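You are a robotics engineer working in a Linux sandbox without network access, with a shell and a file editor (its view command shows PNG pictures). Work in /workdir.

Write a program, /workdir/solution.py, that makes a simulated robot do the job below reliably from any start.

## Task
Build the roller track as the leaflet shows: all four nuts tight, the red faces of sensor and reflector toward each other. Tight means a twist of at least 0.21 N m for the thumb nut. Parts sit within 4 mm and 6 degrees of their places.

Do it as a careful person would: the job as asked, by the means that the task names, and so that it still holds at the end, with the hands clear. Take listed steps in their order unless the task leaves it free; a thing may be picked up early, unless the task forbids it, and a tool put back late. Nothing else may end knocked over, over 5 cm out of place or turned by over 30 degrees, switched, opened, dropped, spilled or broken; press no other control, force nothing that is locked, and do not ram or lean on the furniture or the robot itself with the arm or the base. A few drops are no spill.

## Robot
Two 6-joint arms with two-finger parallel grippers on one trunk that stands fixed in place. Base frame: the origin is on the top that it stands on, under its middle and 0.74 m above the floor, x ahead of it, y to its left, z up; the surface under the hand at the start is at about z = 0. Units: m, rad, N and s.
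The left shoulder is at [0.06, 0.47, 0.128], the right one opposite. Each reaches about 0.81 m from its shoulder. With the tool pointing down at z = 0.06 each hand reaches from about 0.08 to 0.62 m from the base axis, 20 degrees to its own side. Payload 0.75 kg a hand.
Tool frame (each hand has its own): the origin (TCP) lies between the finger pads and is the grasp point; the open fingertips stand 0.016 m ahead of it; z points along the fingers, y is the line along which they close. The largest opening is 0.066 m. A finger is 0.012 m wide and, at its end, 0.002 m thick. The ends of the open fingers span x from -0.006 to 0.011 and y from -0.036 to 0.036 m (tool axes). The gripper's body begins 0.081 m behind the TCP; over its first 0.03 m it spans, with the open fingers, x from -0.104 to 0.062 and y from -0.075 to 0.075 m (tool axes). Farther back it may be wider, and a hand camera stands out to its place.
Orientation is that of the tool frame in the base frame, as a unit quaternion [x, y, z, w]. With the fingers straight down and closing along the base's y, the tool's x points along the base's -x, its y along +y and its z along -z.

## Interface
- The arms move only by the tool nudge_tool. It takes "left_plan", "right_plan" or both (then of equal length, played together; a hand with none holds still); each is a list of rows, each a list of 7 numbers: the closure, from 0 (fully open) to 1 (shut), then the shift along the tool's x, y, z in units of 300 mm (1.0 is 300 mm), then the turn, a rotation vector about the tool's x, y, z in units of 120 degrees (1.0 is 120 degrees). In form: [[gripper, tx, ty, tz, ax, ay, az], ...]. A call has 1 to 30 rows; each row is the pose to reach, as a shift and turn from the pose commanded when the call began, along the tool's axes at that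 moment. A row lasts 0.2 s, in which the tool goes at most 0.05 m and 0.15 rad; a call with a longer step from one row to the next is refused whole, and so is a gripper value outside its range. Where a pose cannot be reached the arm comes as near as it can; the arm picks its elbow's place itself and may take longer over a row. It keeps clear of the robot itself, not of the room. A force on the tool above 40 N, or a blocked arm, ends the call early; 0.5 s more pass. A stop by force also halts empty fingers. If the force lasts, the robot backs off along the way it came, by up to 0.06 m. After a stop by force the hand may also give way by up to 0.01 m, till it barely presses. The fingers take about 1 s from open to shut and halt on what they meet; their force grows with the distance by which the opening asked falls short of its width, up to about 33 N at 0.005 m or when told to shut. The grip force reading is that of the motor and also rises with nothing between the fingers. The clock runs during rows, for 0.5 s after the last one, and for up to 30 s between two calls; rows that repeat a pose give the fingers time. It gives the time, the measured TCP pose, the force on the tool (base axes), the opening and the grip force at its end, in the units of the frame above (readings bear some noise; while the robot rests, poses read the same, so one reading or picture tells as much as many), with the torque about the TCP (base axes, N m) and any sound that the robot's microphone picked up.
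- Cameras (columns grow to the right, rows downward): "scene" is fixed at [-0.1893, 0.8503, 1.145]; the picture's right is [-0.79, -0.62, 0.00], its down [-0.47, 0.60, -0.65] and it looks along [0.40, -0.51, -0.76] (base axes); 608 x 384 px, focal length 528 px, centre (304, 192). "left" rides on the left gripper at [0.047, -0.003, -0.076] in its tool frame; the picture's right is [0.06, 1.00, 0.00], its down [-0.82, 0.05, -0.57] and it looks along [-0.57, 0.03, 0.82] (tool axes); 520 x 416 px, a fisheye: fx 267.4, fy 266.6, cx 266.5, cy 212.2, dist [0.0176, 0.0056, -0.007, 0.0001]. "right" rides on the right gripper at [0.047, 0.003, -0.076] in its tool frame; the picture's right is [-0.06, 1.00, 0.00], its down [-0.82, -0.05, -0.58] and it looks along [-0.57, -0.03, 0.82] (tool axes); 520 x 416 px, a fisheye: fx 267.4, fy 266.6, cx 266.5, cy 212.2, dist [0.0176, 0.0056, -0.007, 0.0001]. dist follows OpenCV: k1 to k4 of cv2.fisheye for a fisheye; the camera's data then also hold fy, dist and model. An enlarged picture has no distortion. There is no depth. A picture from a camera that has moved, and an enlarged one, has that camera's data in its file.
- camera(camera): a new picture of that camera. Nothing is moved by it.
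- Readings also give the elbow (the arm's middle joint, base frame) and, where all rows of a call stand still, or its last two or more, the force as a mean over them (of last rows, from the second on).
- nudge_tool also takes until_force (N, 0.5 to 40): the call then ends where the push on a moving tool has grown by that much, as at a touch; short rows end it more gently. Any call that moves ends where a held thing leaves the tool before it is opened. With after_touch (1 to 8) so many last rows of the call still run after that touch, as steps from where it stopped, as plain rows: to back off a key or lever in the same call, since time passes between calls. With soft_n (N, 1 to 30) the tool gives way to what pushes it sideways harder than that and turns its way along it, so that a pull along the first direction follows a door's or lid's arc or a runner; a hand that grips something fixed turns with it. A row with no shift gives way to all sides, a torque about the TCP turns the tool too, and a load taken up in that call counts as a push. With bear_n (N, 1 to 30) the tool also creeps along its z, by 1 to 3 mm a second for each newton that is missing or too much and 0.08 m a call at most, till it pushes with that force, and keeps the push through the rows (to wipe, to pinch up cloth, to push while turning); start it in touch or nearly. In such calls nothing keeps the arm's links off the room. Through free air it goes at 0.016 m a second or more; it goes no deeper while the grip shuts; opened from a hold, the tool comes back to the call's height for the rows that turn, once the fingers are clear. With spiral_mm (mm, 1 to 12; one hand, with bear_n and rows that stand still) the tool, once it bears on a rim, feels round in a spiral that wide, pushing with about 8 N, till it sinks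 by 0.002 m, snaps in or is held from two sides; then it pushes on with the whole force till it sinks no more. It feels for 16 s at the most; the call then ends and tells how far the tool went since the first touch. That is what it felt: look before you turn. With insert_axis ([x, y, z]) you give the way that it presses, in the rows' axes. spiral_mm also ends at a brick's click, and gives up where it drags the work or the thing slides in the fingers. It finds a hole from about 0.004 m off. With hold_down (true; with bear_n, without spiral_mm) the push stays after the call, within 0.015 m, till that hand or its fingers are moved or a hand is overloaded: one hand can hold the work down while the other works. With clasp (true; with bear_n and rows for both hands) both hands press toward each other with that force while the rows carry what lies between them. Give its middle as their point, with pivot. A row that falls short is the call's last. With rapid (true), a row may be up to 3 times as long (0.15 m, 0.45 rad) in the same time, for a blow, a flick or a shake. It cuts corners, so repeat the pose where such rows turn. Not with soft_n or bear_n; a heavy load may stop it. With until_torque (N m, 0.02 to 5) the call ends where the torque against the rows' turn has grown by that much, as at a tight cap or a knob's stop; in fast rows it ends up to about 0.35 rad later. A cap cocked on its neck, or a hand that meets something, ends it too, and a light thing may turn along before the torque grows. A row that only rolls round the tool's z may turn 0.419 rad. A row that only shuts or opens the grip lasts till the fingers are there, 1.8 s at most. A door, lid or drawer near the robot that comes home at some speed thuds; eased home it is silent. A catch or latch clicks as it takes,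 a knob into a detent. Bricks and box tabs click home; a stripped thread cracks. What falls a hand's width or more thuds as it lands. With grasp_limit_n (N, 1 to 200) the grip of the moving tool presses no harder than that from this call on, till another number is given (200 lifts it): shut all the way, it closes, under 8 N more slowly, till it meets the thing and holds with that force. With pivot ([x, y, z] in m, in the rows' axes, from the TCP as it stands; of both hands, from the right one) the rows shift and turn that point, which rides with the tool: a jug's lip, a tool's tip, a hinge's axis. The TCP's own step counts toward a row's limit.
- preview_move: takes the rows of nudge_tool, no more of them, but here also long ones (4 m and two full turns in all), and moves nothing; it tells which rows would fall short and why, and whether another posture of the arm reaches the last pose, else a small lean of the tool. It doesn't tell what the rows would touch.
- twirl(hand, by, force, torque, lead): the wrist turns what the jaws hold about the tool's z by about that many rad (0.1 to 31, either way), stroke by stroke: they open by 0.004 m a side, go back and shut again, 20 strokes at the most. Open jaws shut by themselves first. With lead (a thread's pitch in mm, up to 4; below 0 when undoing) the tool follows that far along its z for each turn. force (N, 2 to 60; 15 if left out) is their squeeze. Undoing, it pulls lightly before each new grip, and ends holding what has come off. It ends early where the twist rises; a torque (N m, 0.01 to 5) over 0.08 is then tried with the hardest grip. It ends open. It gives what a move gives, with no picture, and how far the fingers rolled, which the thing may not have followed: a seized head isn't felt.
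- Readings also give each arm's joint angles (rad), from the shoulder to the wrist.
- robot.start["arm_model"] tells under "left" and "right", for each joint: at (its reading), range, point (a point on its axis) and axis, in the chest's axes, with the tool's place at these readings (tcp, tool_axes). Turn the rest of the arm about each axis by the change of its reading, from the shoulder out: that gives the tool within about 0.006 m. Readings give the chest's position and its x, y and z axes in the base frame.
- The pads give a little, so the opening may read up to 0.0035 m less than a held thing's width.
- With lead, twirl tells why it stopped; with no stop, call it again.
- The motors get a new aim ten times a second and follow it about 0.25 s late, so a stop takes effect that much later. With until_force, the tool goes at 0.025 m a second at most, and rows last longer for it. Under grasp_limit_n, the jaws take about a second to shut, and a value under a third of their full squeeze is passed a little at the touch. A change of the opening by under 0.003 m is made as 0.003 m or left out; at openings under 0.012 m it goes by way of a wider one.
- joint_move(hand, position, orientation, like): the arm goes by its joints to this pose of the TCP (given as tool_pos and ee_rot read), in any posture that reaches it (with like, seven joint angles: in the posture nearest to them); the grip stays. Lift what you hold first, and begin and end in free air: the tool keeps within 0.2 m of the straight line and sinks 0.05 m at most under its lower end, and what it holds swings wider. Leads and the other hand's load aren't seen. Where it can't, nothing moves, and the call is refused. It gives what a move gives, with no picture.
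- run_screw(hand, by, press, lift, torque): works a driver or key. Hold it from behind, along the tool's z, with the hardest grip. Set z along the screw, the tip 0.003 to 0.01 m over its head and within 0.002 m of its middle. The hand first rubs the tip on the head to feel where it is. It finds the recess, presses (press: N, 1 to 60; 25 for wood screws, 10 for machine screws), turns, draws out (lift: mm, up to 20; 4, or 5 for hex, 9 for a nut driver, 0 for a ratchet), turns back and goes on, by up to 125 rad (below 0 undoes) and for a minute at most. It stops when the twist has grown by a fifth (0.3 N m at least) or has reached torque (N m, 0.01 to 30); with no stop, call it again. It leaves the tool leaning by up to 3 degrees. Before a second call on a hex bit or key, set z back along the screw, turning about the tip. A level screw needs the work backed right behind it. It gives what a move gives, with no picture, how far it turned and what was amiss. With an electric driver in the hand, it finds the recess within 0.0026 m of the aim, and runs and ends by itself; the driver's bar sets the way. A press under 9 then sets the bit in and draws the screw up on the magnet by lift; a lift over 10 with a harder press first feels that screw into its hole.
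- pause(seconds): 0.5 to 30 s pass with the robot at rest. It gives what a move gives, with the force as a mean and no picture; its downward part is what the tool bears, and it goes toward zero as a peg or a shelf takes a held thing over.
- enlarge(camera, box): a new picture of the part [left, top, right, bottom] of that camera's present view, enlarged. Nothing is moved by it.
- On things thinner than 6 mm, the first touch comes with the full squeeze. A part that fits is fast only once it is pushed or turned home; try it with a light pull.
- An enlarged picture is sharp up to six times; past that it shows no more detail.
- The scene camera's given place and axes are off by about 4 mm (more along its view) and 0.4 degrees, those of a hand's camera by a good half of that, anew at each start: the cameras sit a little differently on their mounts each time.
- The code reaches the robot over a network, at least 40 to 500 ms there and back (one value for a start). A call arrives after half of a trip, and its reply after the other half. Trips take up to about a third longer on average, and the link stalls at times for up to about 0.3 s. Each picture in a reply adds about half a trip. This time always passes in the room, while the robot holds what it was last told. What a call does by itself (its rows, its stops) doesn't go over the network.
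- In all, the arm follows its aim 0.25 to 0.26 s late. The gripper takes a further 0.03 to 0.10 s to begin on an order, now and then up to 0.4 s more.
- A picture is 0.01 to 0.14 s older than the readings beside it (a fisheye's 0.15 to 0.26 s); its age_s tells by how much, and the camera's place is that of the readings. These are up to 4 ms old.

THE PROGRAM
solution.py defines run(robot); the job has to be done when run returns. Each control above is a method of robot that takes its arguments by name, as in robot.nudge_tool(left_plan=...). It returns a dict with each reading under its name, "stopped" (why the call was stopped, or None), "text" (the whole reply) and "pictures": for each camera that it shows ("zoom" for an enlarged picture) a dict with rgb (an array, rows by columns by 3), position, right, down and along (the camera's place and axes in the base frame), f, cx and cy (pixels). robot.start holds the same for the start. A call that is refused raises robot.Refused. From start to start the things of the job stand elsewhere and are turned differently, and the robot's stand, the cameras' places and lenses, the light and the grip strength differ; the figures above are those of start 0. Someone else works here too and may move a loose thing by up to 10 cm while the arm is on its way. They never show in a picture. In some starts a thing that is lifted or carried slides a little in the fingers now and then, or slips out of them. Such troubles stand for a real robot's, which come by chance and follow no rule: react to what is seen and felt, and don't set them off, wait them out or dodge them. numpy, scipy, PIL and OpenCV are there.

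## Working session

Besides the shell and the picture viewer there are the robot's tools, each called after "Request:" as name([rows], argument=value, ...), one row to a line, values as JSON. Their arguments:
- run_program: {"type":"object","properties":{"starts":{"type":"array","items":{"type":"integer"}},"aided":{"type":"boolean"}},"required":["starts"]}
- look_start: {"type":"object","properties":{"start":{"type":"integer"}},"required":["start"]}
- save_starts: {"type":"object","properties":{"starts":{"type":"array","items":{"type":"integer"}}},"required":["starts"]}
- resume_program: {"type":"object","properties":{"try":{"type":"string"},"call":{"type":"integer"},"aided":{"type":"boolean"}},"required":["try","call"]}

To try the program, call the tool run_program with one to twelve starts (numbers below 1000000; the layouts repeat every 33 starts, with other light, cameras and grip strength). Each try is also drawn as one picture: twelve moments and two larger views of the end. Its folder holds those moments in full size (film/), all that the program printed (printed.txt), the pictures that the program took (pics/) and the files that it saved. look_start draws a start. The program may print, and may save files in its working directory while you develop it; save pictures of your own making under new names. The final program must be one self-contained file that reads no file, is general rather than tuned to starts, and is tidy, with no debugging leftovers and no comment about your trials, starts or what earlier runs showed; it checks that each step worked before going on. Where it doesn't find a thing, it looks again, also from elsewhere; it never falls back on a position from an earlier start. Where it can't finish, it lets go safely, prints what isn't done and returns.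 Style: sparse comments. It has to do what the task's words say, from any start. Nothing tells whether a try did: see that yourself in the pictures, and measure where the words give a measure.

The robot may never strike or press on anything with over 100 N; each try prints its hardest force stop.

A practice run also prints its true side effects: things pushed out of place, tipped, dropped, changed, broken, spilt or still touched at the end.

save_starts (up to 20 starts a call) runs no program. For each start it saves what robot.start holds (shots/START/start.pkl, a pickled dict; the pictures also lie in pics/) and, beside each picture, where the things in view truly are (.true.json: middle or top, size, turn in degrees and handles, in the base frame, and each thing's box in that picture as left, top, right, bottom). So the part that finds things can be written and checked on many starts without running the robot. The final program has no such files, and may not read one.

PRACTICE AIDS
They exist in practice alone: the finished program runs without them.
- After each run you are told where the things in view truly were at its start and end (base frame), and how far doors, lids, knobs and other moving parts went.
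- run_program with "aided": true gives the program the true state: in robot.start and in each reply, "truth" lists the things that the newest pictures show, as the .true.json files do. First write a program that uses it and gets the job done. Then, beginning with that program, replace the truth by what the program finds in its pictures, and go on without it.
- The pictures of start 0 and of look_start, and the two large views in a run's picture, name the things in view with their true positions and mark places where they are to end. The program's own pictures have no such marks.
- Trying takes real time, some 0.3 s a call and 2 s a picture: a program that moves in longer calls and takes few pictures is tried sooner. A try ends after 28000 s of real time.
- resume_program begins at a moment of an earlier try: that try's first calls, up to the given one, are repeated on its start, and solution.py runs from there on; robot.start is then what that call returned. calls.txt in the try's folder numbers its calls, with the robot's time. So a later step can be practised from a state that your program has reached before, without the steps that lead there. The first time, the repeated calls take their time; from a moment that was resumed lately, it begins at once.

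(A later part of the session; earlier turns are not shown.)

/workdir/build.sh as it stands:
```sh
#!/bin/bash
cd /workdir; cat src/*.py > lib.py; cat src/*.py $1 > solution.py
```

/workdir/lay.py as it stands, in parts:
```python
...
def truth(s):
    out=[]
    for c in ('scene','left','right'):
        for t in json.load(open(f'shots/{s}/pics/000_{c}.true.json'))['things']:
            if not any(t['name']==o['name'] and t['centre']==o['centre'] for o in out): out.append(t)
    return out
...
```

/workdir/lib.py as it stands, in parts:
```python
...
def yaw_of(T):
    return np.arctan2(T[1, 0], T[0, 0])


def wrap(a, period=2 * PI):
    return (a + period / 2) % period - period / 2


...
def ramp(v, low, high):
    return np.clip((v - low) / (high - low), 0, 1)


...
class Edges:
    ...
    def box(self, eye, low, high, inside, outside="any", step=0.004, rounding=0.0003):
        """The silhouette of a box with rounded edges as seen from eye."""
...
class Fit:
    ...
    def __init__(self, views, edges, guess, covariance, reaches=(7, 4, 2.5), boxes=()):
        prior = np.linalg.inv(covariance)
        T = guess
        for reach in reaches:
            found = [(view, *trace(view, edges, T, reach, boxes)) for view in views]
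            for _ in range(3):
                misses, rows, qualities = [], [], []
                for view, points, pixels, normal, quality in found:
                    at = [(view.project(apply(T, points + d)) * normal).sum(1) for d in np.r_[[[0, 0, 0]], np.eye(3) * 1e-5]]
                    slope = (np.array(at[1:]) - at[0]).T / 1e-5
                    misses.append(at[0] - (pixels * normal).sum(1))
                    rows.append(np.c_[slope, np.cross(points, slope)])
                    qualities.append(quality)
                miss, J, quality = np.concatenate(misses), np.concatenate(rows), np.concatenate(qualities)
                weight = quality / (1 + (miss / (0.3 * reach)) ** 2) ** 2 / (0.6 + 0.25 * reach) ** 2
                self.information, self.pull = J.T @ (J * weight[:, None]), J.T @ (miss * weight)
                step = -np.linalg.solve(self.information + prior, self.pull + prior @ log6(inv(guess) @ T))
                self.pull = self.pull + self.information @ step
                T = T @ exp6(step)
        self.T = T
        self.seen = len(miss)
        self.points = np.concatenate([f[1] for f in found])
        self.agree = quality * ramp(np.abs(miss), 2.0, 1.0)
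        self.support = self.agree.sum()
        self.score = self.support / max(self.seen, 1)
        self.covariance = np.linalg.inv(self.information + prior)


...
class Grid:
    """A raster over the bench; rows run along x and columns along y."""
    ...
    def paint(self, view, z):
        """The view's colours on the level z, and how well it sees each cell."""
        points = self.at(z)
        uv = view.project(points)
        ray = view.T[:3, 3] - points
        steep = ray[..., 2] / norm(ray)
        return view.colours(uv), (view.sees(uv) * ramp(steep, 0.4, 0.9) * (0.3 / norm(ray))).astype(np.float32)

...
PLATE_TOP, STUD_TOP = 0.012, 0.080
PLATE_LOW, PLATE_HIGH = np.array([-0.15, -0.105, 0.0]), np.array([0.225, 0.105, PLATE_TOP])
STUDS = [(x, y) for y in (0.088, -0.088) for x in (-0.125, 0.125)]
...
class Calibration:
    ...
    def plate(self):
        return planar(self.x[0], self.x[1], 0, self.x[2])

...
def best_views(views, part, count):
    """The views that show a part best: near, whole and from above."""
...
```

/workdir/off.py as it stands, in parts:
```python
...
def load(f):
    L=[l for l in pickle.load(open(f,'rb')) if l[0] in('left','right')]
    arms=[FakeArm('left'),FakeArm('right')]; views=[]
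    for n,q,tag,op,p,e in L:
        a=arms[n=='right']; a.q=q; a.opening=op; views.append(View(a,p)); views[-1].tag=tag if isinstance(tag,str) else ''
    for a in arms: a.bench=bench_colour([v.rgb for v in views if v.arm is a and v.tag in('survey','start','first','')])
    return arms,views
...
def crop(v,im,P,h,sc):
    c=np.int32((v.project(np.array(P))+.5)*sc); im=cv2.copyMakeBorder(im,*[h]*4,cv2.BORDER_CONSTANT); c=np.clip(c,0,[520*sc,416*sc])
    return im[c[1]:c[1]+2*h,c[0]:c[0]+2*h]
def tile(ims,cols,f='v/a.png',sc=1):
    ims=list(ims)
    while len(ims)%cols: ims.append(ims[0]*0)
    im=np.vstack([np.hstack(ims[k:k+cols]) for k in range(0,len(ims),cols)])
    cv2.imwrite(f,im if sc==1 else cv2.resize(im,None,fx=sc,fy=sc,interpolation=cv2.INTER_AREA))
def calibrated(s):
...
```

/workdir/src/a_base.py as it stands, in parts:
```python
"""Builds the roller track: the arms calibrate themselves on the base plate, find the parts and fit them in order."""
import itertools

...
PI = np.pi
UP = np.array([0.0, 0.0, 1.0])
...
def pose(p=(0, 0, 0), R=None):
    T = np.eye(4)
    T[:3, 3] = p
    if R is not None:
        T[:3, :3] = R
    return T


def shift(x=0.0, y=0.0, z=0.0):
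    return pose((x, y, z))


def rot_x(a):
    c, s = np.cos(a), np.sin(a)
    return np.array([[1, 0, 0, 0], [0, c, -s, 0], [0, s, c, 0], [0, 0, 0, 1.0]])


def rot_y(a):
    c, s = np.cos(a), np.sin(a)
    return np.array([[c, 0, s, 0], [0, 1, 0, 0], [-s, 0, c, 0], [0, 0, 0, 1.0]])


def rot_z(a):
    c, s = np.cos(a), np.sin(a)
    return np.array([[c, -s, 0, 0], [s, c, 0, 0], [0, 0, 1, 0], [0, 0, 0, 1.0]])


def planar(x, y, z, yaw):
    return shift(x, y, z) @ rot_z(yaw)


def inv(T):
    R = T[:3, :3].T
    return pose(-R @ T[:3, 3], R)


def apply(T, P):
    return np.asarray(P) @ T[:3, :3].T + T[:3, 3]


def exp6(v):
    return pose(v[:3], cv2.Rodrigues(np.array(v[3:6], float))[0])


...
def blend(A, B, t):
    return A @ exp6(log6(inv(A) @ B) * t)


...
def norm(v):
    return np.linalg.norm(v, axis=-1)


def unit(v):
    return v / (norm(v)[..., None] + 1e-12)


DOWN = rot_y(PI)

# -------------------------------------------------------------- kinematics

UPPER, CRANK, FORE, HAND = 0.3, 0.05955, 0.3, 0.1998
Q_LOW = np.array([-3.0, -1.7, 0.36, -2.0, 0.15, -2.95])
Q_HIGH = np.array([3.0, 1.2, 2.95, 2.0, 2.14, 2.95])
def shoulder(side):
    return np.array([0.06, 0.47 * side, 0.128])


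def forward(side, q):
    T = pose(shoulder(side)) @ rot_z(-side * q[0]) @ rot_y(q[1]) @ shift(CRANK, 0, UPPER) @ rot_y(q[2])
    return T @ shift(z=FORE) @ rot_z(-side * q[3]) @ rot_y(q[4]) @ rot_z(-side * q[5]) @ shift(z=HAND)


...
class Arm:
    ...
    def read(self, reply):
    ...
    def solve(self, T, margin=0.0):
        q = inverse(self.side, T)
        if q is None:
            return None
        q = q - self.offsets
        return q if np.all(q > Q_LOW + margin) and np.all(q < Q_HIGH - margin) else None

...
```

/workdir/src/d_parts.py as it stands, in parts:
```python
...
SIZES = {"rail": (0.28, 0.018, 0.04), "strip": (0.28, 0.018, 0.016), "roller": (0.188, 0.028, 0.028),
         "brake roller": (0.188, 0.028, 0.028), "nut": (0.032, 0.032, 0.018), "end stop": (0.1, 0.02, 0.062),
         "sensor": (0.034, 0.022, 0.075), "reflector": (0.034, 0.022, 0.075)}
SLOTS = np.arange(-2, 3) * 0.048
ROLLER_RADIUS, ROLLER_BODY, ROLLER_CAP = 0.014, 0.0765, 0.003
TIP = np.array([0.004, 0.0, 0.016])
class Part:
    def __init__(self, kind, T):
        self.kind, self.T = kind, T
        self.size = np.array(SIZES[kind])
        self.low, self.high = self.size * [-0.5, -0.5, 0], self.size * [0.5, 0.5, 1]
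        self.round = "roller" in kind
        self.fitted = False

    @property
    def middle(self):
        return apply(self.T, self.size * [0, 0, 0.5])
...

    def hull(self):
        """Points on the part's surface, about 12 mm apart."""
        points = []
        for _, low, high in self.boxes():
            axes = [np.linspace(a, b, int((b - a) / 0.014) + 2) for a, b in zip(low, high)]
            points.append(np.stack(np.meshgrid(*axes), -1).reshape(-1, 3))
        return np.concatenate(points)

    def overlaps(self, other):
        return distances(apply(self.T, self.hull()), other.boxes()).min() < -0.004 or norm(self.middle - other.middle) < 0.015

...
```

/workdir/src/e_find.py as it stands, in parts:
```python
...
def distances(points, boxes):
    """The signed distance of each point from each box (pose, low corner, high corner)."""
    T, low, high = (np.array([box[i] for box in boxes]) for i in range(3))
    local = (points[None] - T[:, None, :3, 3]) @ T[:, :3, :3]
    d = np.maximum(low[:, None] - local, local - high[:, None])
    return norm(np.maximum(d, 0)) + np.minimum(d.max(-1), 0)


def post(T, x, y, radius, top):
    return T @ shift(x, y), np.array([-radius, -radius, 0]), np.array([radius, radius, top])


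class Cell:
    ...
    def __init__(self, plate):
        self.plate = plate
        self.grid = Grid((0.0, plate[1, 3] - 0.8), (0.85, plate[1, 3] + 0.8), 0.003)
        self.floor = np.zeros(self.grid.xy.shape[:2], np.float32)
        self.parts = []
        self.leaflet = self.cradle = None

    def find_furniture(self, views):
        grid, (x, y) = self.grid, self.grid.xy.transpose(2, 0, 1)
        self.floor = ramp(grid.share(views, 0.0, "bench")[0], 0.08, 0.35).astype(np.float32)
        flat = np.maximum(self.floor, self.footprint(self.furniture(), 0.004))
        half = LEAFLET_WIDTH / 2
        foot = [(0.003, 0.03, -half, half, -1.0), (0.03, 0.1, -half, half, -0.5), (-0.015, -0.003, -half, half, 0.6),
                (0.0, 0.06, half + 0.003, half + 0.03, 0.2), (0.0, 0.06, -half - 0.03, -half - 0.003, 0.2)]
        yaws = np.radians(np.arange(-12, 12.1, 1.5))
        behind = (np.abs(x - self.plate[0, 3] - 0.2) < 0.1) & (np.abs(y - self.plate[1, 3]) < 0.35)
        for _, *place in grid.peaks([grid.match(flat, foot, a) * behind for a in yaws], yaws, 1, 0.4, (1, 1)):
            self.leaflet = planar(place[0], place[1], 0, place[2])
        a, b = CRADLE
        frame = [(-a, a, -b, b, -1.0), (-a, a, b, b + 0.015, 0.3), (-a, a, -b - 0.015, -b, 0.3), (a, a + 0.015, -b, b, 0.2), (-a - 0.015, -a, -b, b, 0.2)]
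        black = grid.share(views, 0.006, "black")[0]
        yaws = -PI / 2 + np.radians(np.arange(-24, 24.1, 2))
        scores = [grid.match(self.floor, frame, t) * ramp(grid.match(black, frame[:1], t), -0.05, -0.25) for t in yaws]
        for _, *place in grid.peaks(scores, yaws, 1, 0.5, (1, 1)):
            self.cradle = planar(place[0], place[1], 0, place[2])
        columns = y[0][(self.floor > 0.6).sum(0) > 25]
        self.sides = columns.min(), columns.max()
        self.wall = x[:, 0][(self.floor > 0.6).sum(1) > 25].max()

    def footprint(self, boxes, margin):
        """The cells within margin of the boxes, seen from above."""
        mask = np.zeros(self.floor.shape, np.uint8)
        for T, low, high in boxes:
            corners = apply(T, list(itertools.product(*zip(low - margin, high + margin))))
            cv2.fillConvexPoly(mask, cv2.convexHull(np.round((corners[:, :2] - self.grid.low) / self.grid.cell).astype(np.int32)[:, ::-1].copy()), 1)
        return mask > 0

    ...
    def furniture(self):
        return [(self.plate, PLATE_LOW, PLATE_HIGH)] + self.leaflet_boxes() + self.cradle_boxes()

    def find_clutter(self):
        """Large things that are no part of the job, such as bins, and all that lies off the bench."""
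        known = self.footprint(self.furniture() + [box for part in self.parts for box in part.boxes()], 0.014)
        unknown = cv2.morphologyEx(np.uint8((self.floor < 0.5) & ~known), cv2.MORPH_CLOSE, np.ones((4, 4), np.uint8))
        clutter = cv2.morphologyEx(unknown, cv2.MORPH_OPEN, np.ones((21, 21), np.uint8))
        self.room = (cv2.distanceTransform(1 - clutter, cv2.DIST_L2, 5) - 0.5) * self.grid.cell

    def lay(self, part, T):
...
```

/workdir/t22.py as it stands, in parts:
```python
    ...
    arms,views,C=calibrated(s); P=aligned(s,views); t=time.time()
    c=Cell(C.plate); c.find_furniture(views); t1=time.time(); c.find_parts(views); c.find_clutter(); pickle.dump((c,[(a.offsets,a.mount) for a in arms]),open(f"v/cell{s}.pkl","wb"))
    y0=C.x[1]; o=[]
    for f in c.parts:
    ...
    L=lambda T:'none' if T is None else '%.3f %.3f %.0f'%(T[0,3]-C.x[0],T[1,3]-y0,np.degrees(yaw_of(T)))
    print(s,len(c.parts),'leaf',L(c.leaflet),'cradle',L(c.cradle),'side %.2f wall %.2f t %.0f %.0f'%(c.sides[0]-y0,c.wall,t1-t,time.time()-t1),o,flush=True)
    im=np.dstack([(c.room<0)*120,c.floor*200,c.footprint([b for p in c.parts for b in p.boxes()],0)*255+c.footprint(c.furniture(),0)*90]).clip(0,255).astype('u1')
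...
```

View /workdir/v/c.png

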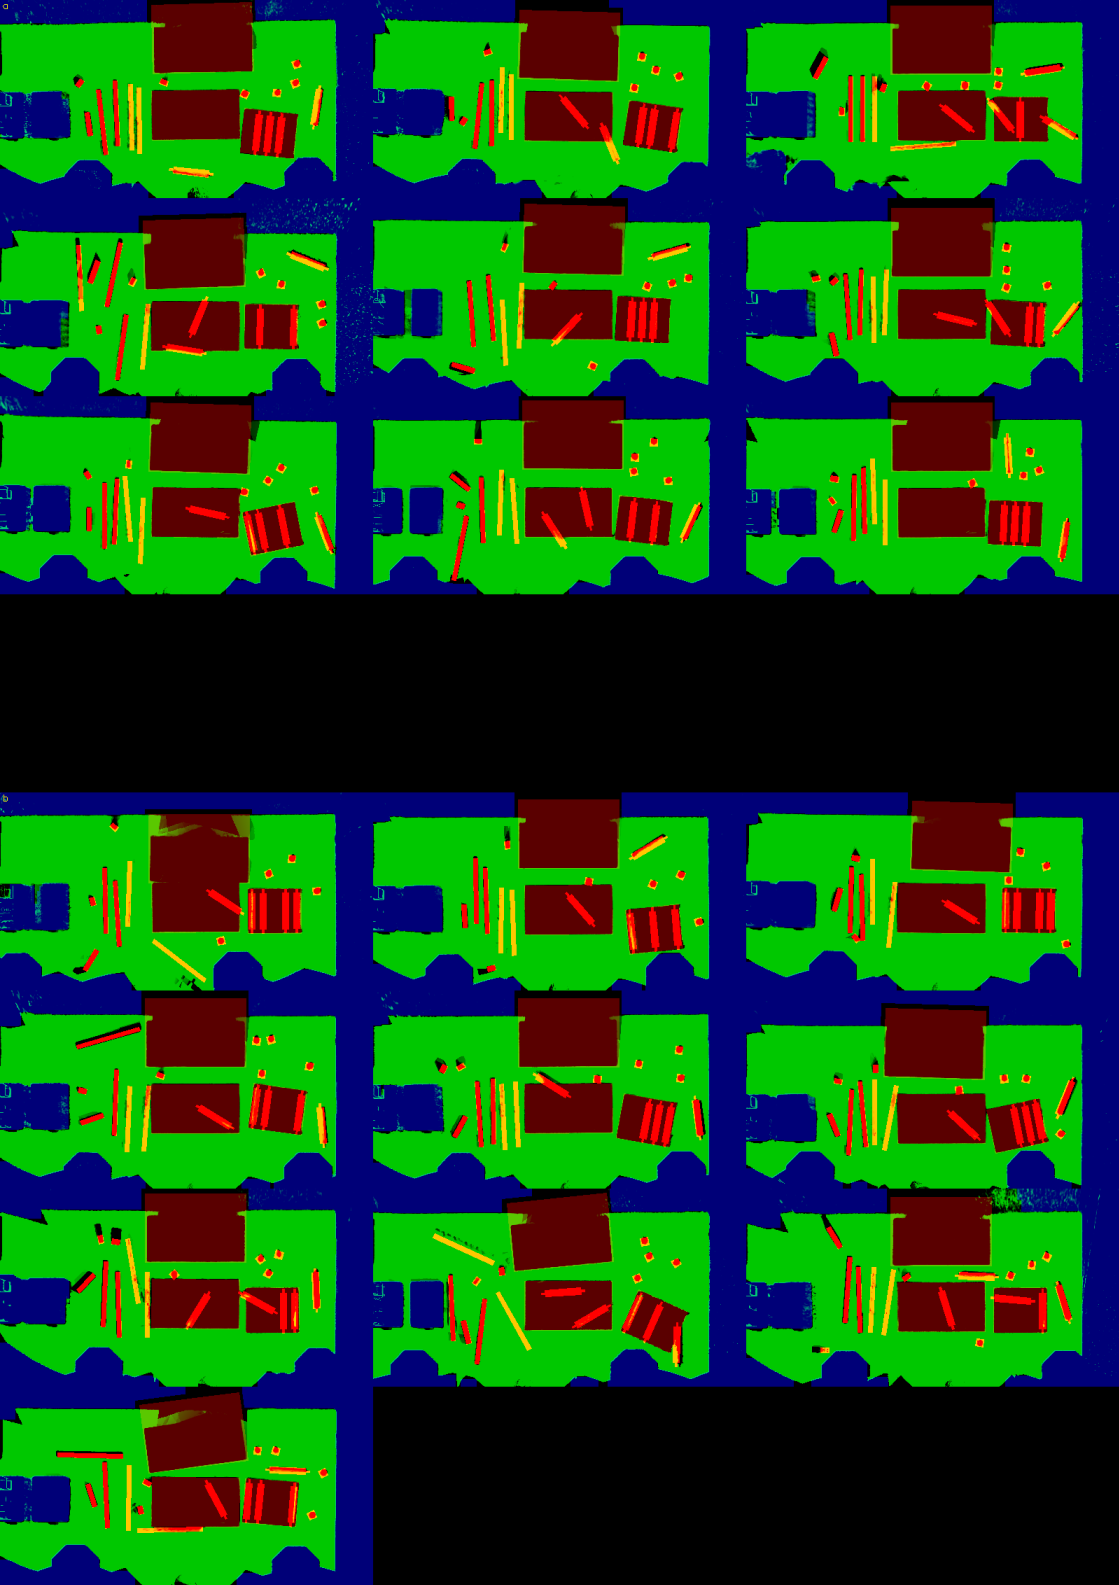

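```bash
cd /workdir
cat > src/f_plan.py <<'E'
# ----------------------------------------------------------------- planning

CRUISE, CLUTTER_TOP, MAX_OPENING = 0.11, 0.095, 0.066
PIN_TOP = 0.026
PINS = [(x, y) for x in (0.168, 0.188) for y in (0.088, -0.088)] + [(0.207, 0.035), (0.207, -0.035)]
# Width between the fingers, heights of the fingertips over the part's underside, and places along it.
HOLDS = {"rail": (0.018, (0.012, 0.02), (0, 0.024, 0.048)), "strip": (0.018, (0.005,), (0, 0.024, 0.048)),
         "roller": (0.028, (0.006,), (0, 0.02, 0.04)), "brake roller": (0.028, (0.006,), (0, 0.02, 0.04)),
         "nut": (0.029, (0.005,), (0,)), "end stop": (0.02, (0.03, 0.042), (0, 0.02)),
         "sensor": (0.022, (0.04, 0.052), (0,)), "reflector": (0.022, (0.04, 0.052), (0,))}


def hover(x, y, z, yaw=0.0, tilt=0.0):
    return planar(x, y, z, yaw) @ rot_y(PI - tilt)


def lattice(low, high, step):
    return np.array(list(itertools.product(*[np.linspace(a, b, int((b - a) / step) + 2) for a, b in zip(low, high)])))


def hand_shape():
    """Points on one finger of the shut hand, and points on the hand's body, in the tool frame."""
    finger = []
    for h in (0, 0.006, 0.012, 0.02, 0.028, 0.037, 0.047, 0.058, 0.072):
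        x0, x1 = (np.interp(h, (0, 0.02, 0.04, 0.06), x) for x in ((-0.001, -0.011, -0.022, -0.03), (0.009, 0.0125, 0.017, 0.028)))
        for y in (0.082 * h, min(0.0012 + 0.45 * h, 0.027)):
            finger += [(x, y, TIP[2] - h) for x in np.linspace(x0, x1, int((x1 - x0) / (0.006 + 0.1 * h)) + 2)]
    body = [lattice(*box, 0.026) for box in (((-0.036, -0.076, -0.105), (0.03, 0.076, -0.077)), ((0.04, -0.011, -0.105), (0.063, 0.011, -0.072)),
                                             ((-0.104, -0.03, -0.145), (-0.04, 0.03, -0.095)))]
    return np.array(finger), np.concatenate(body)


FINGER, BODY = hand_shape()


def joints(arm, q):
    """Where shoulder, elbow and wrist are, and the tool's pose."""
    q = q + arm.offsets
    T = forward(arm.side, q)
    elbow = apply(pose(shoulder(arm.side)) @ rot_z(-arm.side * q[0]) @ rot_y(q[1]), [CRANK, 0, UPPER])
    return shoulder(arm.side), elbow, apply(T, [0, 0, -HAND]), T


def beam(a, b, radius):
    x = unit(b - a)
    y = unit(np.cross(x, [0.01, 0.02, 1]))
    return pose(a, np.c_[x, y, np.cross(x, y)]), -np.full(3, radius), np.array([norm(b - a) + radius, radius, radius])


def arm_boxes(arm):
    root, elbow, wrist, T = joints(arm, arm.q)
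    hand = T, np.array([-0.104, -0.076, -0.2]), np.array([0.063, 0.076, 0.016])
    return [beam(root, elbow, 0.05), beam(elbow, wrist, 0.045), hand]


class Space:
    """The room that one arm has among the things of the cell."""

    def __init__(self, cell, arm, other=None, without=None):
        self.cell, self.arm = cell, arm
        big = np.full(3, 2.0)
        self.boxes = cell.furniture() + [(shift(z=-2), -big, big), (shift(y=cell.side - 2.03), -big, big), (shift(cell.wall + 2), -big, big)]
        self.boxes += [post(cell.plate, x, y, 0.004, STUD_TOP) for x, y in STUDS] + [post(cell.plate, x, y, 0.003, PIN_TOP) for x, y in PINS]
        self.boxes += [post(np.eye(4), 0, 0, 0.025, 1.5), post(np.eye(4), 0, 0, 0.05, 0.04)]
        self.boxes += [box for part in cell.parts if part is not without for box in part.boxes()]
        self.boxes += arm_boxes(other) if other else []
        self.bases = [post(np.eye(4), *shoulder(side)[:2], 0.06, 0.18) for side in (1, -1)]

    def gap(self, points, radii, boxes):
        """The least distance of balls from the boxes and from the clutter."""
        middle = points.mean(0)
        near = distances(middle[None], boxes)[:, 0] < norm(points - middle).max() + 0.08
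        gaps = distances(points, [box for box, keep in zip(boxes, near) if keep] or boxes[:1]).min(0)
        cells = np.clip(np.round((points[:, :2] - self.cell.grid.low) / self.cell.grid.cell).astype(int), 0, np.array(self.cell.room.shape) - 1)
        return (np.minimum(gaps, np.maximum(self.cell.room[cells[:, 0], cells[:, 1]], points[:, 2] - CLUTTER_TOP)) - radii).min()

    def clearance(self, q, opening, load=None):
        """How far the arm, with the points of its load, keeps from everything."""
        root, elbow, wrist, T = joints(self.arm, q)
        finger = FINGER + [0, opening / 2, 0]
        groups = [(finger, 0.0), (finger * [1, -1, 1], 0.0), (BODY, 0.004)] + ([] if load is None else [(load, 0.0)])
        points = apply(T, np.concatenate([group for group, _ in groups]))
        radii = np.concatenate([np.full(len(group), radius) for group, radius in groups])
        links = np.r_[np.linspace(root, elbow, 7)[3:], np.linspace(elbow, wrist, 9)[1:], np.linspace(wrist, apply(T, [0, 0, -0.13]), 3)[1:]]
        return min(self.gap(points, radii, self.boxes + self.bases), self.gap(links, 0.05, self.boxes))

    def free(self, q0, q1, opening, load, margin):
        a, b = forward(self.arm.side, q0), forward(self.arm.side, q1)
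        n = int(max(norm(a[:3, 3] - b[:3, 3]) / 0.025, np.abs(q1 - q0).max() / 0.1)) + 2
        return all(self.clearance(q0 + (q1 - q0) * t, opening, load) > margin for t in sorted(np.arange(1, n) / n, key=lambda t: abs(t - 0.5)))

    def route(self, q0, q1, opening, load=None):
        """Joint targets that lead from q0 to q1 through free air, or None."""
        margin = min(0.012, self.clearance(q0, opening, load) - 0.002, self.clearance(q1, opening, load) - 0.002)
        if self.free(q0, q1, opening, load, margin):
            return [q1]
        rng = np.random.default_rng(0)
        vias = []
        for i in range(240):
            t, width = rng.uniform(0.15, 0.85), 0.1 + i / 240
            q = q0 + (q1 - q0) * t + rng.normal(size=6) * width * [0.4, 0.4, 0.4, 0.2, 0.4, 1.5] + np.array([0, -0.3, 0, 0, 0, 0]) * width
            if np.all(q > Q_LOW + 0.05) and np.all(q < Q_HIGH - 0.05) and self.clearance(q, opening, load) > 0.02:
                vias.append(q)
        first, second = [], []
        for q in sorted(vias, key=lambda q: norm(q - q0) + norm(q - q1))[:80]:
            legs = self.free(q0, q, opening, load, margin), self.free(q, q1, opening, load, margin)
            if all(legs):
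                return [q, q1]
            first, second = first + [q] * legs[0], second + [q] * legs[1]
        for a, b in itertools.product(first[:8], second[:8]):
            if self.free(a, b, opening, load, margin):
                return [a, b, q1]
        return None

    def access(self, T, rise, lift, opening, load=None):
        """The way from T straight up by rise and on up by lift in all: its top pose and its cost, or None."""
        arm = self.arm
        ends = [arm.solve(shift(z=z) @ T, 0.04) for z in (0, rise)]
        if any(q is None for q in ends):
            return None
        least = 1.0
        for z in np.linspace(0, rise, int(rise / 0.02) + 2):
            q = arm.solve(shift(z=z) @ T)
            least = min(least, -1 if q is None else self.clearance(q, opening))
            if least < 0.0015:
                return None
        inward = unit((shoulder(arm.side) - T[:3, 3]) * [1, 1, 0])
        for pull in (0, 0.015, 0.03, 0.06, -0.03):
            top = pose(inward * pull + UP * max(lift, rise)) @ T
            way = [arm.solve(blend(shift(z=rise) @ T, top, t), 0.03) for t in (1, 0.66, 0.33)]
            if all(q is not None and self.clearance(q, opening, load if pull else None) > 0.002 for q in way):
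                if self.clearance(way[0], MAX_OPENING, load) > 0.004:
                    stretch = ramp(min(q[2] for q in ends), 0.85, 0.4)
                    limit = ramp(min(np.minimum(q - Q_LOW, Q_HIGH - q)[3:].min() for q in ends), 0.3, 0.0)
                    return top, 1.5 * stretch ** 2 + limit + 2 * ramp(least, 0.004, 0.0015) + 10 * abs(pull)
        return None


class Grip:
    """A way to hold a part: the tool's pose in the part's frame."""

    def __init__(self, part, height, along, turn, tilt):
        self.width, self.height = HOLDS[part.kind][0], height
        self.T = hover(along, 0, height, turn, tilt) @ shift(*-TIP)
        self.load = apply(inv(self.T), part.hull())
        self.cost = (tilt / 0.45) ** 2 + (along / 0.024) ** 2 + 0.7 * (height != HOLDS[part.kind][1][0])


def grips(part):
    _, heights, places = HOLDS[part.kind]
    turns = np.arange(6) * PI / 3 + PI / 3 if part.kind == "nut" else (0, PI)
    tilts = np.radians([0, 8, -8, 16, -16, 25, -25, 35, -35, 45, 55])
    found = [Grip(part, h, x, turn, tilt) for h in heights for x in sorted({*places, *np.negative(places)}) for turn in turns for tilt in tilts]
    return sorted(found, key=lambda grip: grip.cost)


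class Reach:
    """How an arm gets at a part in a given pose: tool pose, straight rise, pose to travel from, finger opening, cost."""

    def __init__(self, T, rise, top, opening, cost):
        self.T, self.rise, self.top, self.opening, self.cost = T, rise, top, opening, cost


def reach(space, part, T, grip, rise=None, leans=(0.0,)):
    """The best way to come at the part lying at T with that grip. The hand may lean aside by one of the leans."""
    rise = part.size[2] - grip.height + 0.012 if rise is None else rise
    pivot = ROLLER_RADIUS if part.round else grip.height
    best = None
    for lean in leans:
        tool = T @ shift(z=pivot) @ rot_x(lean) @ shift(z=-pivot) @ grip.T
        for margin in (0.006, 0.004):
            extra = (lean / 0.12) ** 2 * (0.3 if part.round else 1) + 300 * (0.006 - margin)
            if best is None or extra < best.cost:
                opening = grip.width + 2 * margin + abs(np.sin(lean)) * part.size[2] * (not part.round)
                way = space.access(tool, rise, CRUISE - apply(T, part.hull())[:, 2].min(), opening, grip.load)
                if way and (best is None or way[1] + extra < best.cost):
                    best = Reach(tool, rise, way[0], opening, way[1] + extra)
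    return best


class Seat:
    """The place of a part on the plate. Below the level mouth it is caught by studs, pins or slots."""

    def __init__(self, kind, T, mouth, name):
        self.kind, self.T, self.mouth, self.name = kind, T, mouth, name
        self.part = None

    def poses(self):
        """The poses of the part that fill the seat equally well."""
        count = {"sensor": 1, "reflector": 1, "nut": 12}.get(self.kind, 2)
        return [self.T @ rot_z(2 * PI * i / count) for i in range(count)]


RAIL_TOP = PLATE_TOP + SIZES["rail"][2]
STRIP_TOP = RAIL_TOP + SIZES["strip"][2]
AXLE = 0.04


def seats():
    """The leaflet's steps in their order, in the plate's frame."""
    sides = (("far", 0.088), ("near", -0.088))
    found = [Seat("rail", shift(0, y, PLATE_TOP), STUD_TOP, name + " rail") for name, y in sides]
    found += [Seat("brake roller" if i == 3 else "roller", planar(x, 0, AXLE - ROLLER_RADIUS, PI / 2), RAIL_TOP, "roller %d" % (i + 1))
              for i, x in enumerate(SLOTS)]
    found += [Seat("strip", shift(0, y, RAIL_TOP), STUD_TOP, name + " strip") for name, y in sides]
    found += [Seat("nut", shift(x, y, STRIP_TOP), STUD_TOP, "nut %d" % (i + 1)) for i, (x, y) in enumerate(STUDS)]
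    return found + [Seat("end stop", planar(0.207, 0, PLATE_TOP, PI / 2), PIN_TOP, "end stop"),
                    Seat("sensor", planar(0.178, 0.088, PLATE_TOP, PI), PIN_TOP, "sensor"),
                    Seat("reflector", shift(0.178, -0.088, PLATE_TOP), PIN_TOP, "reflector")]


class Move:
    """One carry: the arm takes the part with the grip and sets it down at T, which is its seat or a spot on the bench."""

    def __init__(self, arm, part, grip, take, T, put, cost, seat=None):
        self.arm, self.part, self.grip, self.take, self.T, self.put, self.cost, self.seat = arm, part, grip, take, T, put, cost, seat


LEANS = (0.0, 0.1, -0.1, 0.2, -0.2)


class Planner:
    def __init__(self, cell, arms):
        self.cell, self.arms = cell, arms

    def takes(self, part, T, pairs):
        """Yields (arm, grip, reach) for those of the (arm, grip) pairs with which the part can be taken at T."""
        spaces = {arm: Space(self.cell, arm, without=part) for arm in self.arms}
        for arm, grip in pairs:
            way = reach(spaces[arm], part, T, grip, leans=LEANS + (0.35, -0.35) * part.round)
            if way:
                yield arm, grip, way

    def seating(self, arm, part, grip, seat):
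        """The best pose in the seat for that grip, and the way to it."""
        space = Space(self.cell, arm, without=part)
        options = []
        for T in seat.poses():
            T = self.cell.plate @ T
            way = reach(space, part, T, grip, seat.mouth + 0.007 - T[2, 3], LEANS if part.round else (0.0,))
            if way:
                options.append((T, way))
        return min(options, key=lambda option: option[1].cost, default=None)

    def pairs(self, part, T):
        return [(arm, grip) for grip in grips(part) for arm in self.arms if norm(T[:3, 3] - shoulder(arm.side)) < 0.82]

    def direct(self, part, seat):
        best = None
        for arm, grip, take in self.takes(part, part.T, self.pairs(part, part.T)):
            if best and grip.cost > best.cost:
                break
            option = self.seating(arm, part, grip, seat)
            if option and (best is None or grip.cost + take.cost + option[1].cost < best.cost):
                best = Move(arm, part, grip, take, *option, grip.cost + take.cost + option[1].cost, seat)
        return best

    def spots(self, part, near):
        """Free places on the bench for a part, nearest to the point near first."""
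        cell = self.cell
        boxes = Space(cell, self.arms[0], without=part).boxes
        boxes = [box for box in boxes if apply(box[0], box[2])[2] > 0.001]
        taken = cell.footprint(boxes, 0.0) | (cell.room < 0)
        room = cv2.distanceTransform(np.uint8(~taken), cv2.DIST_L2, 5) * cell.grid.cell
        outline = lattice(part.low * [1, 1, 0], part.high * [1, 1, 0], 0.02)[:, :2]
        places = cell.grid.xy[3::7, 3::7].reshape(-1, 2)
        found = []
        for yaw in np.arange(0, PI if part.kind != "nut" else 0.1, PI / 6):
            cells = np.round((places[:, None] + outline @ rot_z(yaw)[:2, :2].T - cell.grid.low) / cell.grid.cell).astype(int)
            cells = np.clip(cells, 0, np.array(room.shape) - 1)
            gap = room[cells[..., 0], cells[..., 1]].min(1)
            cost = norm(places - near) * 10 + 2 * ramp(gap, 0.045, 0.015)
            found += [(c, planar(*p, 0, yaw)) for c, p in zip(cost[gap > 0.015], places[gap > 0.015])]
        return [T for _, T in sorted(found, key=lambda f: f[0])]

    def aside(self, part, seat):
        """A carry to a spot on the bench from which the part can be brought into its seat."""
        goal = self.cell.plate @ seat.T
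        takes = {arm: list(itertools.islice(self.takes(part, part.T, [p for p in self.pairs(part, part.T) if p[0] is arm]), 8)) for arm in self.arms}
        ends = {}
        for arm in self.arms:
            options = ((grip, self.seating(arm, part, grip, seat)) for a, grip in self.pairs(part, goal) if a is arm)
            ends[arm] = [(grip, option[1].cost) for grip, option in itertools.islice((o for o in options if o[1]), 12)]
        best = None
        for first, second in itertools.product(self.arms, repeat=2):
            if not takes[first] or not ends[second]:
                continue
            floor = min(grip.cost + way.cost for _, grip, way in takes[first]) + min(grip.cost + cost for grip, cost in ends[second])
            near = np.array([0.17, 0.0]) if first is not second else (shoulder(first.side)[:2] + part.T[:2, 3] + goal[:2, 3]) / 3
            spaces = [Space(self.cell, arm, without=part) for arm in (first, second)]
            for spot in self.spots(part, near)[:60]:
                if best and best.cost < floor + 0.6:
                    break
                for T in (spot, spot @ rot_z(PI)) if part.kind in ("sensor", "reflector") else (spot,):
                    onward = next((grip.cost + cost + way.cost for grip, cost in sorted(ends[second], key=lambda e: e[0].cost + e[1])[:6]
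                                   for way in [reach(spaces[1], part, T, grip)] if way), None)
                    for _, grip, take in takes[first] if onward is not None else []:
                        cost = grip.cost + take.cost + onward
                        put = reach(spaces[0], part, T, grip) if best is None or cost < best.cost else None
                        if put and (best is None or cost + put.cost < best.cost):
                            best = Move(first, part, grip, take, T, put, cost + put.cost)
        return best

    def next_move(self, parts, seat, detour=3.5):
        """The best carry that brings one of the parts into the seat or toward it."""
        moves = [move for part in parts for move in [self.direct(part, seat)] if move]
        if min((move.cost for move in moves), default=99) > detour:
            for part in parts:
                move = self.aside(part, seat)
                if move:
                    move.cost += detour
                    moves.append(move)
        return min(moves, key=lambda move: move.cost, default=None)


E
python - <<'E'
f='/workdir/src/e_find.py'; s=open(f).read()
s=s.replace('''        columns = y[0][(self.floor > 0.6).sum(0) > 25]
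        self.sides = columns.min(), columns.max()
''','''        self.side = y[0][(self.floor > 0.6).sum(0) > 25].min()
''')
s=s.replace('''        self.leaflet = self.cradle = None
''','''        self.leaflet = self.cradle = None
        self.room = np.ones(self.floor.shape, np.float32)
        self.side, self.wall = plate[1, 3] - 0.62, plate[0, 3] + 0.35
''')
open(f,'w').write(s)
f='/workdir/src/d_parts.py'; s=open(f).read()
s=s.replace('''        self.fitted = False
''','''        self.fitted = False
        self.belief = 1.0
        self.points = np.concatenate([lattice(low, high, 0.014) for _, low, high in self.boxes()])
''')
a=s.index('    def hull'); b=s.index('    def overlaps')
s=s[:a]+s[b:]
s=s.replace('self.hull()','self.points')
open(f,'w').write(s)
import re
for f in ('/workdir/src/e_find.py','/workdir/src/f_plan.py','/workdir/off.py'):
    s=open(f).read().replace('.hull()','.points')
    if 'f_plan' in f:
        a=s.index('def lattice'); b=s.index('def hand_shape'); lat=s[a:b]; s=s[:a]+s[b:]
    open(f,'w').write(s)
f='/workdir/src/a_base.py'; s=open(f).read()
s=s.replace('DOWN = rot_y(PI)\n\n',lat); open(f,'w').write(s)
E
sed -i 's/c.sides\[0\]/c.side/' t22.py
cat > t26.py <<'E'
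from off import *
import sys
class A(Arm):
    def __init__(s,n,o): s.name=n; s.side=1 if n=='left' else -1; s.offsets,s.mount=o; s.q=s.solve(hover(.25,.42*s.side,.27))
def cell_of(s):
    c,o=pickle.load(open(f'v/cell{s}.pkl','rb')); c.side=c.plate[1,3]-.64
    c.parts=[Part(p.kind,p.T) for p in c.parts]
    return c,[A('left',o[0]),A('right',o[1])]
def desc(m): 
    t=np.degrees(np.arccos(-m.grip.T[2,2])); return '%s%s%.1f%s'%(m.arm.name[0].upper(),'' if m.seat else '>',m.cost,'t%d'%round(t) if t>1 else '')
if __name__=='__main__':
  for s in map(int,sys.argv[1:]):
    c,arms=cell_of(s); P=Planner(c,arms); out=[]; t=time.time(); S=seats()
    for p in c.parts:
        if (distances(apply(p.T,p.points),[(c.plate,PLATE_LOW,PLATE_HIGH+[0,0,.1])])<0).any():
            m=P.aside(p,[x for x in S if x.kind==p.kind][0])
            if m: p.T=m.T
            out.append('clear '+p.kind[:3]+':'+(desc(m) if m else 'NONE'))
    for seat in S:
        o=seat.kind[:3]+':'
        for k in range(3):
            m=P.next_move([p for p in c.parts if p.kind==seat.kind and not p.fitted],seat)
            if not m: o+='NONE'; break
            o+=desc(m); m.part.T=m.T
            if m.seat: m.part.fitted=True; break
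        out.append(o)
    print(s,'%.0fs'%(time.time()-t),' '.join(out),flush=True)
E
./build.sh; timeout 500 python t26.py 0 2 3 > v/o1 2>&1 & timeout 500 python t26.py 9 12 13 > v/o2 2>&1; wait; cat v/o1 v/o2
```

```text
0 47s rai:L2.1t8 rai:L0.0 rol:L0.0 rol:R2.2t25 rol:R0.6t8 bra:R0.0 rol:R0.5 str:L0.1t8 str:L0.0 nut:R>3.5L0.0 nut:R0.1 nut:R3.2t35 nut:R0.0 end:L>3.5R0.0 sen:L>3.5R0.0 ref:L2.1t25
2 52s clear rol:L>0.1 clear rol:R>0.0 rai:L0.3t8 rai:L0.0 rol:L0.0 rol:L0.0 rol:R1.5t16 bra:R0.3t8 rol:R0.0 str:L0.0 str:L0.1t8 nut:R>3.5L0.0 nut:R0.1t8 nut:R>3.5L0.0 nut:R0.0 end:NONE sen:L2.8t35 ref:L1.4t8
3 28s clear nut:R>1.4t8 clear rol:R>0.5 rai:R0.1t8 rai:L0.1t8 rol:L0.3 rol:R0.0 rol:R0.0 bra:R0.0 rol:R0.0 str:L1.4t25 str:L1.4t16 nut:L0.0 nut:R0.0 nut:R0.4t16 nut:R1.2t8 end:L>3.5R0.0 sen:L>3.5R0.0 ref:L>3.5R0.0
9 43s clear rol:R>0.0 rai:NONE rai:R0.0 rol:R0.0 rol:R0.0 rol:R0.0 bra:R0.0 rol:R0.0 str:NONE str:R0.3t8 nut:R0.0 nut:R0.0 nut:R0.0 nut:R1.8t8 end:R2.9t25 sen:NONE ref:NONE
12 51s clear rol:R>0.0 rai:L0.1t8 rai:L0.0 rol:L0.0 rol:R1.4t16 rol:R0.5t8 bra:R0.0 rol:R0.0 str:L0.1t8 str:L0.0 nut:R>3.5L0.0 nut:R0.0 nut:R3.6t25 nut:R3.6t16 end:L>3.5R0.0 sen:L>3.5R0.0 ref:L0.9t25
13 42s clear rol:L>0.5t16 rai:L0.1t8 rai:L0.0 rol:L0.0 rol:R1.4t16 rol:R0.5t8 bra:R0.0 rol:R0.3 str:L0.1t8 str:L0.4t16 nut:R>3.5L0.0 nut:R0.0 nut:R3.4t35 nut:R1.9t25 end:L>3.5R0.0 sen:L>3.5R0.0 ref:L3.8t25
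```

```bash
cd /workdir; cat > t27.py <<'E'
from t26 import *
np.set_printoptions(precision=3)
c,arms=cell_of(9); p=[p for p in c.parts if p.kind=='reflector'][0]; d=p.T[:2,3]-shoulder(1)[:2]
print(p.T[:3,3],np.degrees(yaw_of(p.T)),np.degrees(np.arctan2(d[1],d[0])),norm(d),c.wall)
for s in range(32):
    for t in truth(s):
        d=min((np.array(t['centre'][:2])-shoulder(k)[:2] for k in (1,-1)),key=norm)
        if norm(d)>.6: print(s,t['name'],round(norm(d),3),round(np.degrees(wrap(np.radians(t['yaw'])+(PI/2 if 'roll' in t['name'] or 'stop' in t['name'] else 0)-np.arctan2(d[1],d[0]),PI))),end='; ')
c,arms=cell_of(2); p=[p for p in c.parts if p.kind=='end stop'][0]; print(p.T[:3,3]-c.plate[:3,3])
arms,views,C=calibrated(2); ims=[]
for v in best_views(views,p,3):
    im=cv2.resize(v.rgb[...,::-1],None,fx=2,fy=2,interpolation=cv2.INTER_CUBIC); ims.append(crop(v,im,p.middle,200,2))
g=Grid(p.middle[:2]-.1,p.middle[:2]+.1,.0005); 
for z in (0,.06,.085):
    t=0;W=0
    for v in views:
        cc,w=g.paint(v,z); t=t+cc*w[...,None]; W=W+w
    im=np.uint8(np.clip(t/(W[...,None]+1e-3)*[150,180,150],0,255))[:400,:400,::-1].copy()
    cells=np.round((g.xy[:400,:400]-c.grid.low)/c.grid.cell).astype(int)
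    if z==0: im[c.room[cells[...,0],cells[...,1]]<0,0]=255
    ims.append(im)
tile(ims,3)
E
python t27.py
```

```text
[0.702 0.059 0.   ] 46.2537312092045 -32.64204149010935 0.7620822471150439 0.753
3 thumb nut 0.608 -22; 5 reflector 0.656 -68; 7 reflector 0.693 12; 8 thumb nut 0.609 90; 9 reflector 0.761 82; 10 reflector 0.621 28; 12 leaflet 0.678 53; 13 thumb nut 0.619 -27; 13 thumb nut 0.605 -4; 14 light sensor 0.637 14; 19 reflector 0.644 67; 19 thumb nut 0.607 -40; 19 leaflet 0.671 57; 20 thumb nut 0.633 -88; 24 thumb nut 0.603 -79; 24 thumb nut 0.653 -69; 24 thumb nut 0.603 57; 29 thumb nut 0.617 -77; [ 0.034  0.464 -0.   ]
```

View /workdir/v/a.png

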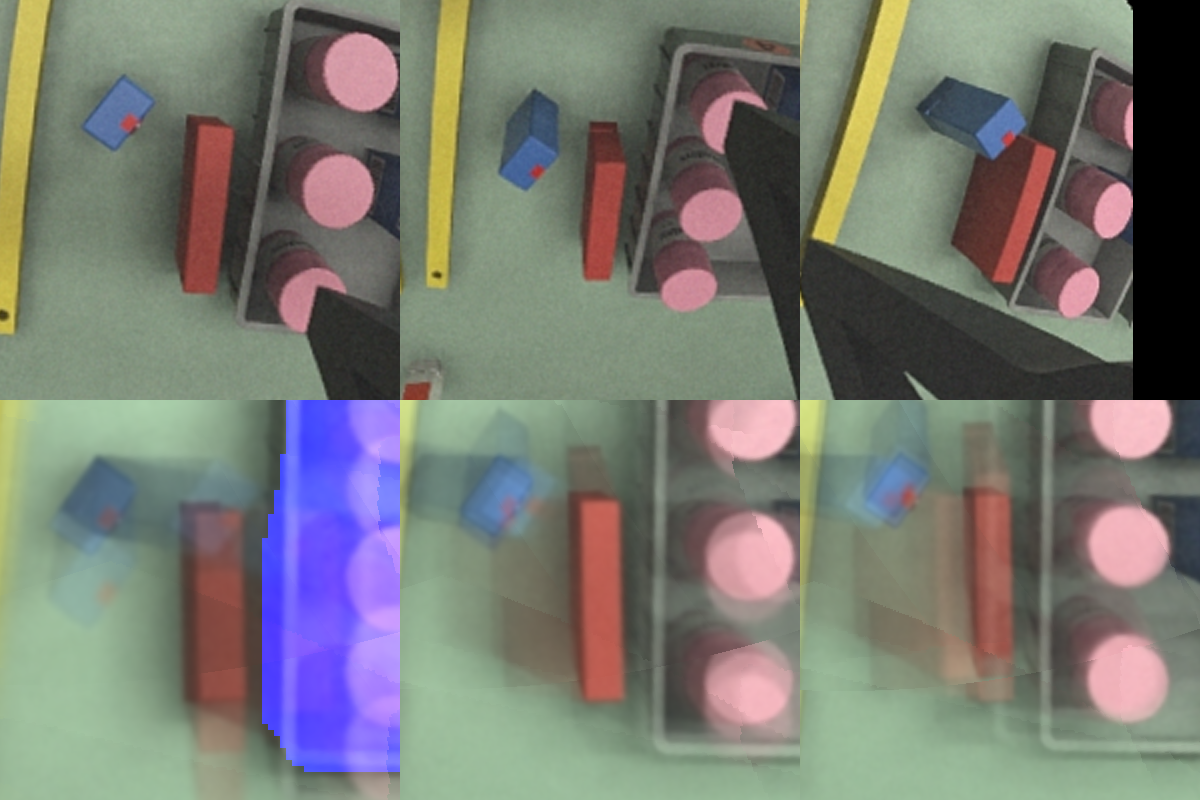

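```bash
cd /workdir; python - <<'E'
f='/workdir/src/f_plan.py'; s=open(f).read()
a=s.index('# Width between'); b=s.index('def hover')
s=s[:a]+'''# Heights of the fingertips over a part's underside, the best first, and places along the part.
HOLDS = {"rail": ((0.012, 0.021, 0.03), (0, 0.024, 0.048)), "strip": ((0.005,), (0, 0.024, 0.048)),
         "roller": ((0.006,), (0, 0.02, 0.04)), "brake roller": ((0.006,), (0, 0.02, 0.04)), "nut": ((0.005,), (0,)),
         "end stop": ((0.03, 0.042, 0.052), (0, 0.02)), "sensor": ((0.04, 0.052, 0.062), (0,)), "reflector": ((0.04, 0.052, 0.062), (0,))}


'''+s[b:]
s=s.replace('CRUISE, CLUTTER_TOP, MAX_OPENING = 0.11, 0.095, 0.066','CRUISE, MAX_OPENING = 0.11, 0.066')
s=s.replace('''        return (np.minimum(gaps, np.maximum(self.cell.room[cells[:, 0], cells[:, 1]], points[:, 2] - CLUTTER_TOP)) - radii).min()
''','''        room = self.cell.room[cells[:, 0], cells[:, 1]]
        return (np.minimum(gaps, np.maximum(room, points[:, 2] - np.interp(room, (-0.025, -0.012), (0.095, 0.062)))) - radii).min()
''')
a=s.index('class Grip'); b=s.index('class Reach')
s=s[:a]+'''class Grip:
    """A way to hold a part: the tool's pose in the part's frame. It may tilt along the pads and lean a little across them."""

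    def __init__(self, part, height, along, turn, tilt, lean):
        across = part.kind != "nut" and abs(np.sin(turn)) > 0.5
        self.width = 0.029 if part.kind == "nut" else part.size[0 if across else 1]
        self.height = height
        self.T = planar(along, 0, height, turn) @ rot_x(lean) @ rot_y(PI - tilt) @ shift(*-TIP)
        self.load = apply(inv(self.T), part.points)
        self.cost = (tilt / 0.45) ** 2 + (along / 0.024) ** 2 + 0.7 * HOLDS[part.kind][0].index(height) + across + 25 * abs(lean)


@functools.cache
def grips(kind):
    heights, places = HOLDS[kind]
    count = {"nut": 6, "sensor": 4, "reflector": 4}.get(kind, 2)
    choices = (heights, sorted({*places, *np.negative(places)}), np.arange(count) * 2 * PI / count,
               np.radians([0, 8, -8, 16, -16, 25, -25, 35, -35, 45, 55]), (0.0,) if "roller" in kind else (0.0, 0.07, -0.07))
    part = Part(kind, np.eye(4))
    found = [Grip(part, *choice) for choice in itertools.product(*choices)]
    return sorted((grip for grip in found if grip.cost < 8), key=lambda grip: grip.cost)


'''+s[b:]
s=s.replace('grips(part)','grips(part.kind)')
s=s.replace('''        tool = T @ shift(z=pivot) @ rot_x(lean) @ shift(z=-pivot) @ grip.T
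''','''        axis = grip.T[:3, 1]
        tool = T @ shift(z=pivot) @ exp6(np.r_[0, 0, 0, lean * np.cross(axis, UP)]) @ shift(z=-pivot) @ grip.T
''')
s=s.replace('''opening = grip.width + 2 * margin + abs(np.sin(lean)) * part.size[2] * (not part.round)''','''opening = grip.width + 2 * margin + 2 * max(0, abs(lean) - 0.08) * (part.size[2] - grip.height) * (not part.round)''')
a=s.index('        for T in seat.poses():'); b=s.index('    def pairs')
s=s[:a]+'''        for early in (0, 0.005, 0.012, 0.02, 0.03):
            for T in seat.poses() if not options and (early == 0 or early < 0.55 * (seat.mouth - seat.T[2, 3])) else []:
                T = shift(z=early) @ self.cell.plate @ T
                way = reach(space, part, T, grip, seat.mouth + 0.007 - T[2, 3], LEANS if part.round else (0.0,))
                if way:
                    way.cost += (1 + 50 * early) * (early > 0)
                    options.append((T, way))
        return min(options, key=lambda option: option[1].cost, default=None)

'''+s[b:]
s=s.replace('detour=3.5','detour=2.5')
open(f,'w').write(s)
f='/workdir/src/e_find.py'; s=open(f).read()
s=s.replace('''        self.room = (cv2.distanceTransform(1 - clutter, cv2.DIST_L2, 5) - 0.5) * self.grid.cell
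''','''        outside, inside = (cv2.distanceTransform(mask, cv2.DIST_L2, 5) for mask in (1 - clutter, clutter))
        self.room = (outside - inside) * self.grid.cell
''')
open(f,'w').write(s)
f='/workdir/src/a_base.py'; s=open(f).read()
s=s.replace('import itertools','import functools\nimport itertools'); open(f,'w').write(s)
f='/workdir/t26.py'; s=open(f).read()
s=s.replace("    return c,[A","    c.find_clutter()\n    return c,[A").replace("'t%d'%round(t) if t>1 else '')","'t%d'%round(t) if t>1 else '')+('e%d'%round(1e3*(m.T[2,3]-m.seat.T[2,3])) if m.seat and m.T[2,3]-m.seat.T[2,3]>.001 else '')")
open(f,'w').write(s)
E
./build.sh; timeout 560 python t26.py 2 5 7 > v/o1 2>&1 & timeout 560 python t26.py 9 22 > v/o2 2>&1; wait; cat v/o1 v/o2
```

```text
2 111s clear rol:L>0.1 clear rol:R>0.0 rai:L0.3t8 rai:L0.0 rol:L0.0 rol:L0.0 rol:R1.5t16 bra:R0.3t8 rol:R0.0 str:L0.0 str:L0.1t8 nut:R>2.5L0.0 nut:R0.1t8 nut:R>2.5L0.0 nut:R0.0 end:L>3.3R0.0 sen:L2.1t35 ref:L1.4t8
5 80s clear rol:R>0.5 clear rol:R>0.0 rai:R0.4t16 rai:L1.6t25 rol:R0.0 rol:R0.0 rol:R0.0 bra:R0.0 rol:R0.0 str:L>2.5R0.0 str:L>2.9R0.0 nut:R0.2t8 nut:R0.0 nut:R0.4t16 nut:R0.4t16 end:L>2.5R0.0 sen:L>2.5R0.0 ref:L>5.1t25R0.0
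7 63s clear rol:R>0.0 rai:R0.7t16 rai:R0.6 rol:R0.0 rol:R0.0 rol:R0.2 bra:R0.0 rol:R0.2t8 str:L>2.5R0.0 str:L1.6t25 nut:R0.2t8 nut:R0.0 nut:R0.0 nut:R0.0 end:L>2.5R0.0 sen:R0.4t16 ref:L>5.0t35R0.0
9 157s clear rol:R>0.0 rai:R5.7t9e30 rai:R0.3t8 rol:R0.0 rol:R0.0 rol:R0.0 bra:R0.0 rol:R0.0 str:R4.8t4e5 str:L>3.8R0.0 nut:R0.7t8 nut:R0.8t16 nut:R0.0 nut:R0.0 end:L>2.5R0.0 sen:L>5.3R2.8t16 ref:L>9.0t55R0.0
22 112s clear rol:L>0.4 rai:L0.0 rai:L0.0 rol:L0.0 rol:R>2.5L0.0 rol:R1.6t16 bra:R0.3t8 rol:R0.8 str:L0.0 str:L0.0 nut:L0.1t8 nut:R0.1t8 nut:R>2.5L0.0 nut:R0.0 end:L>2.6t8R0.0 sen:L>3.8R0.0 ref:L>2.9t8L0.3t8
```

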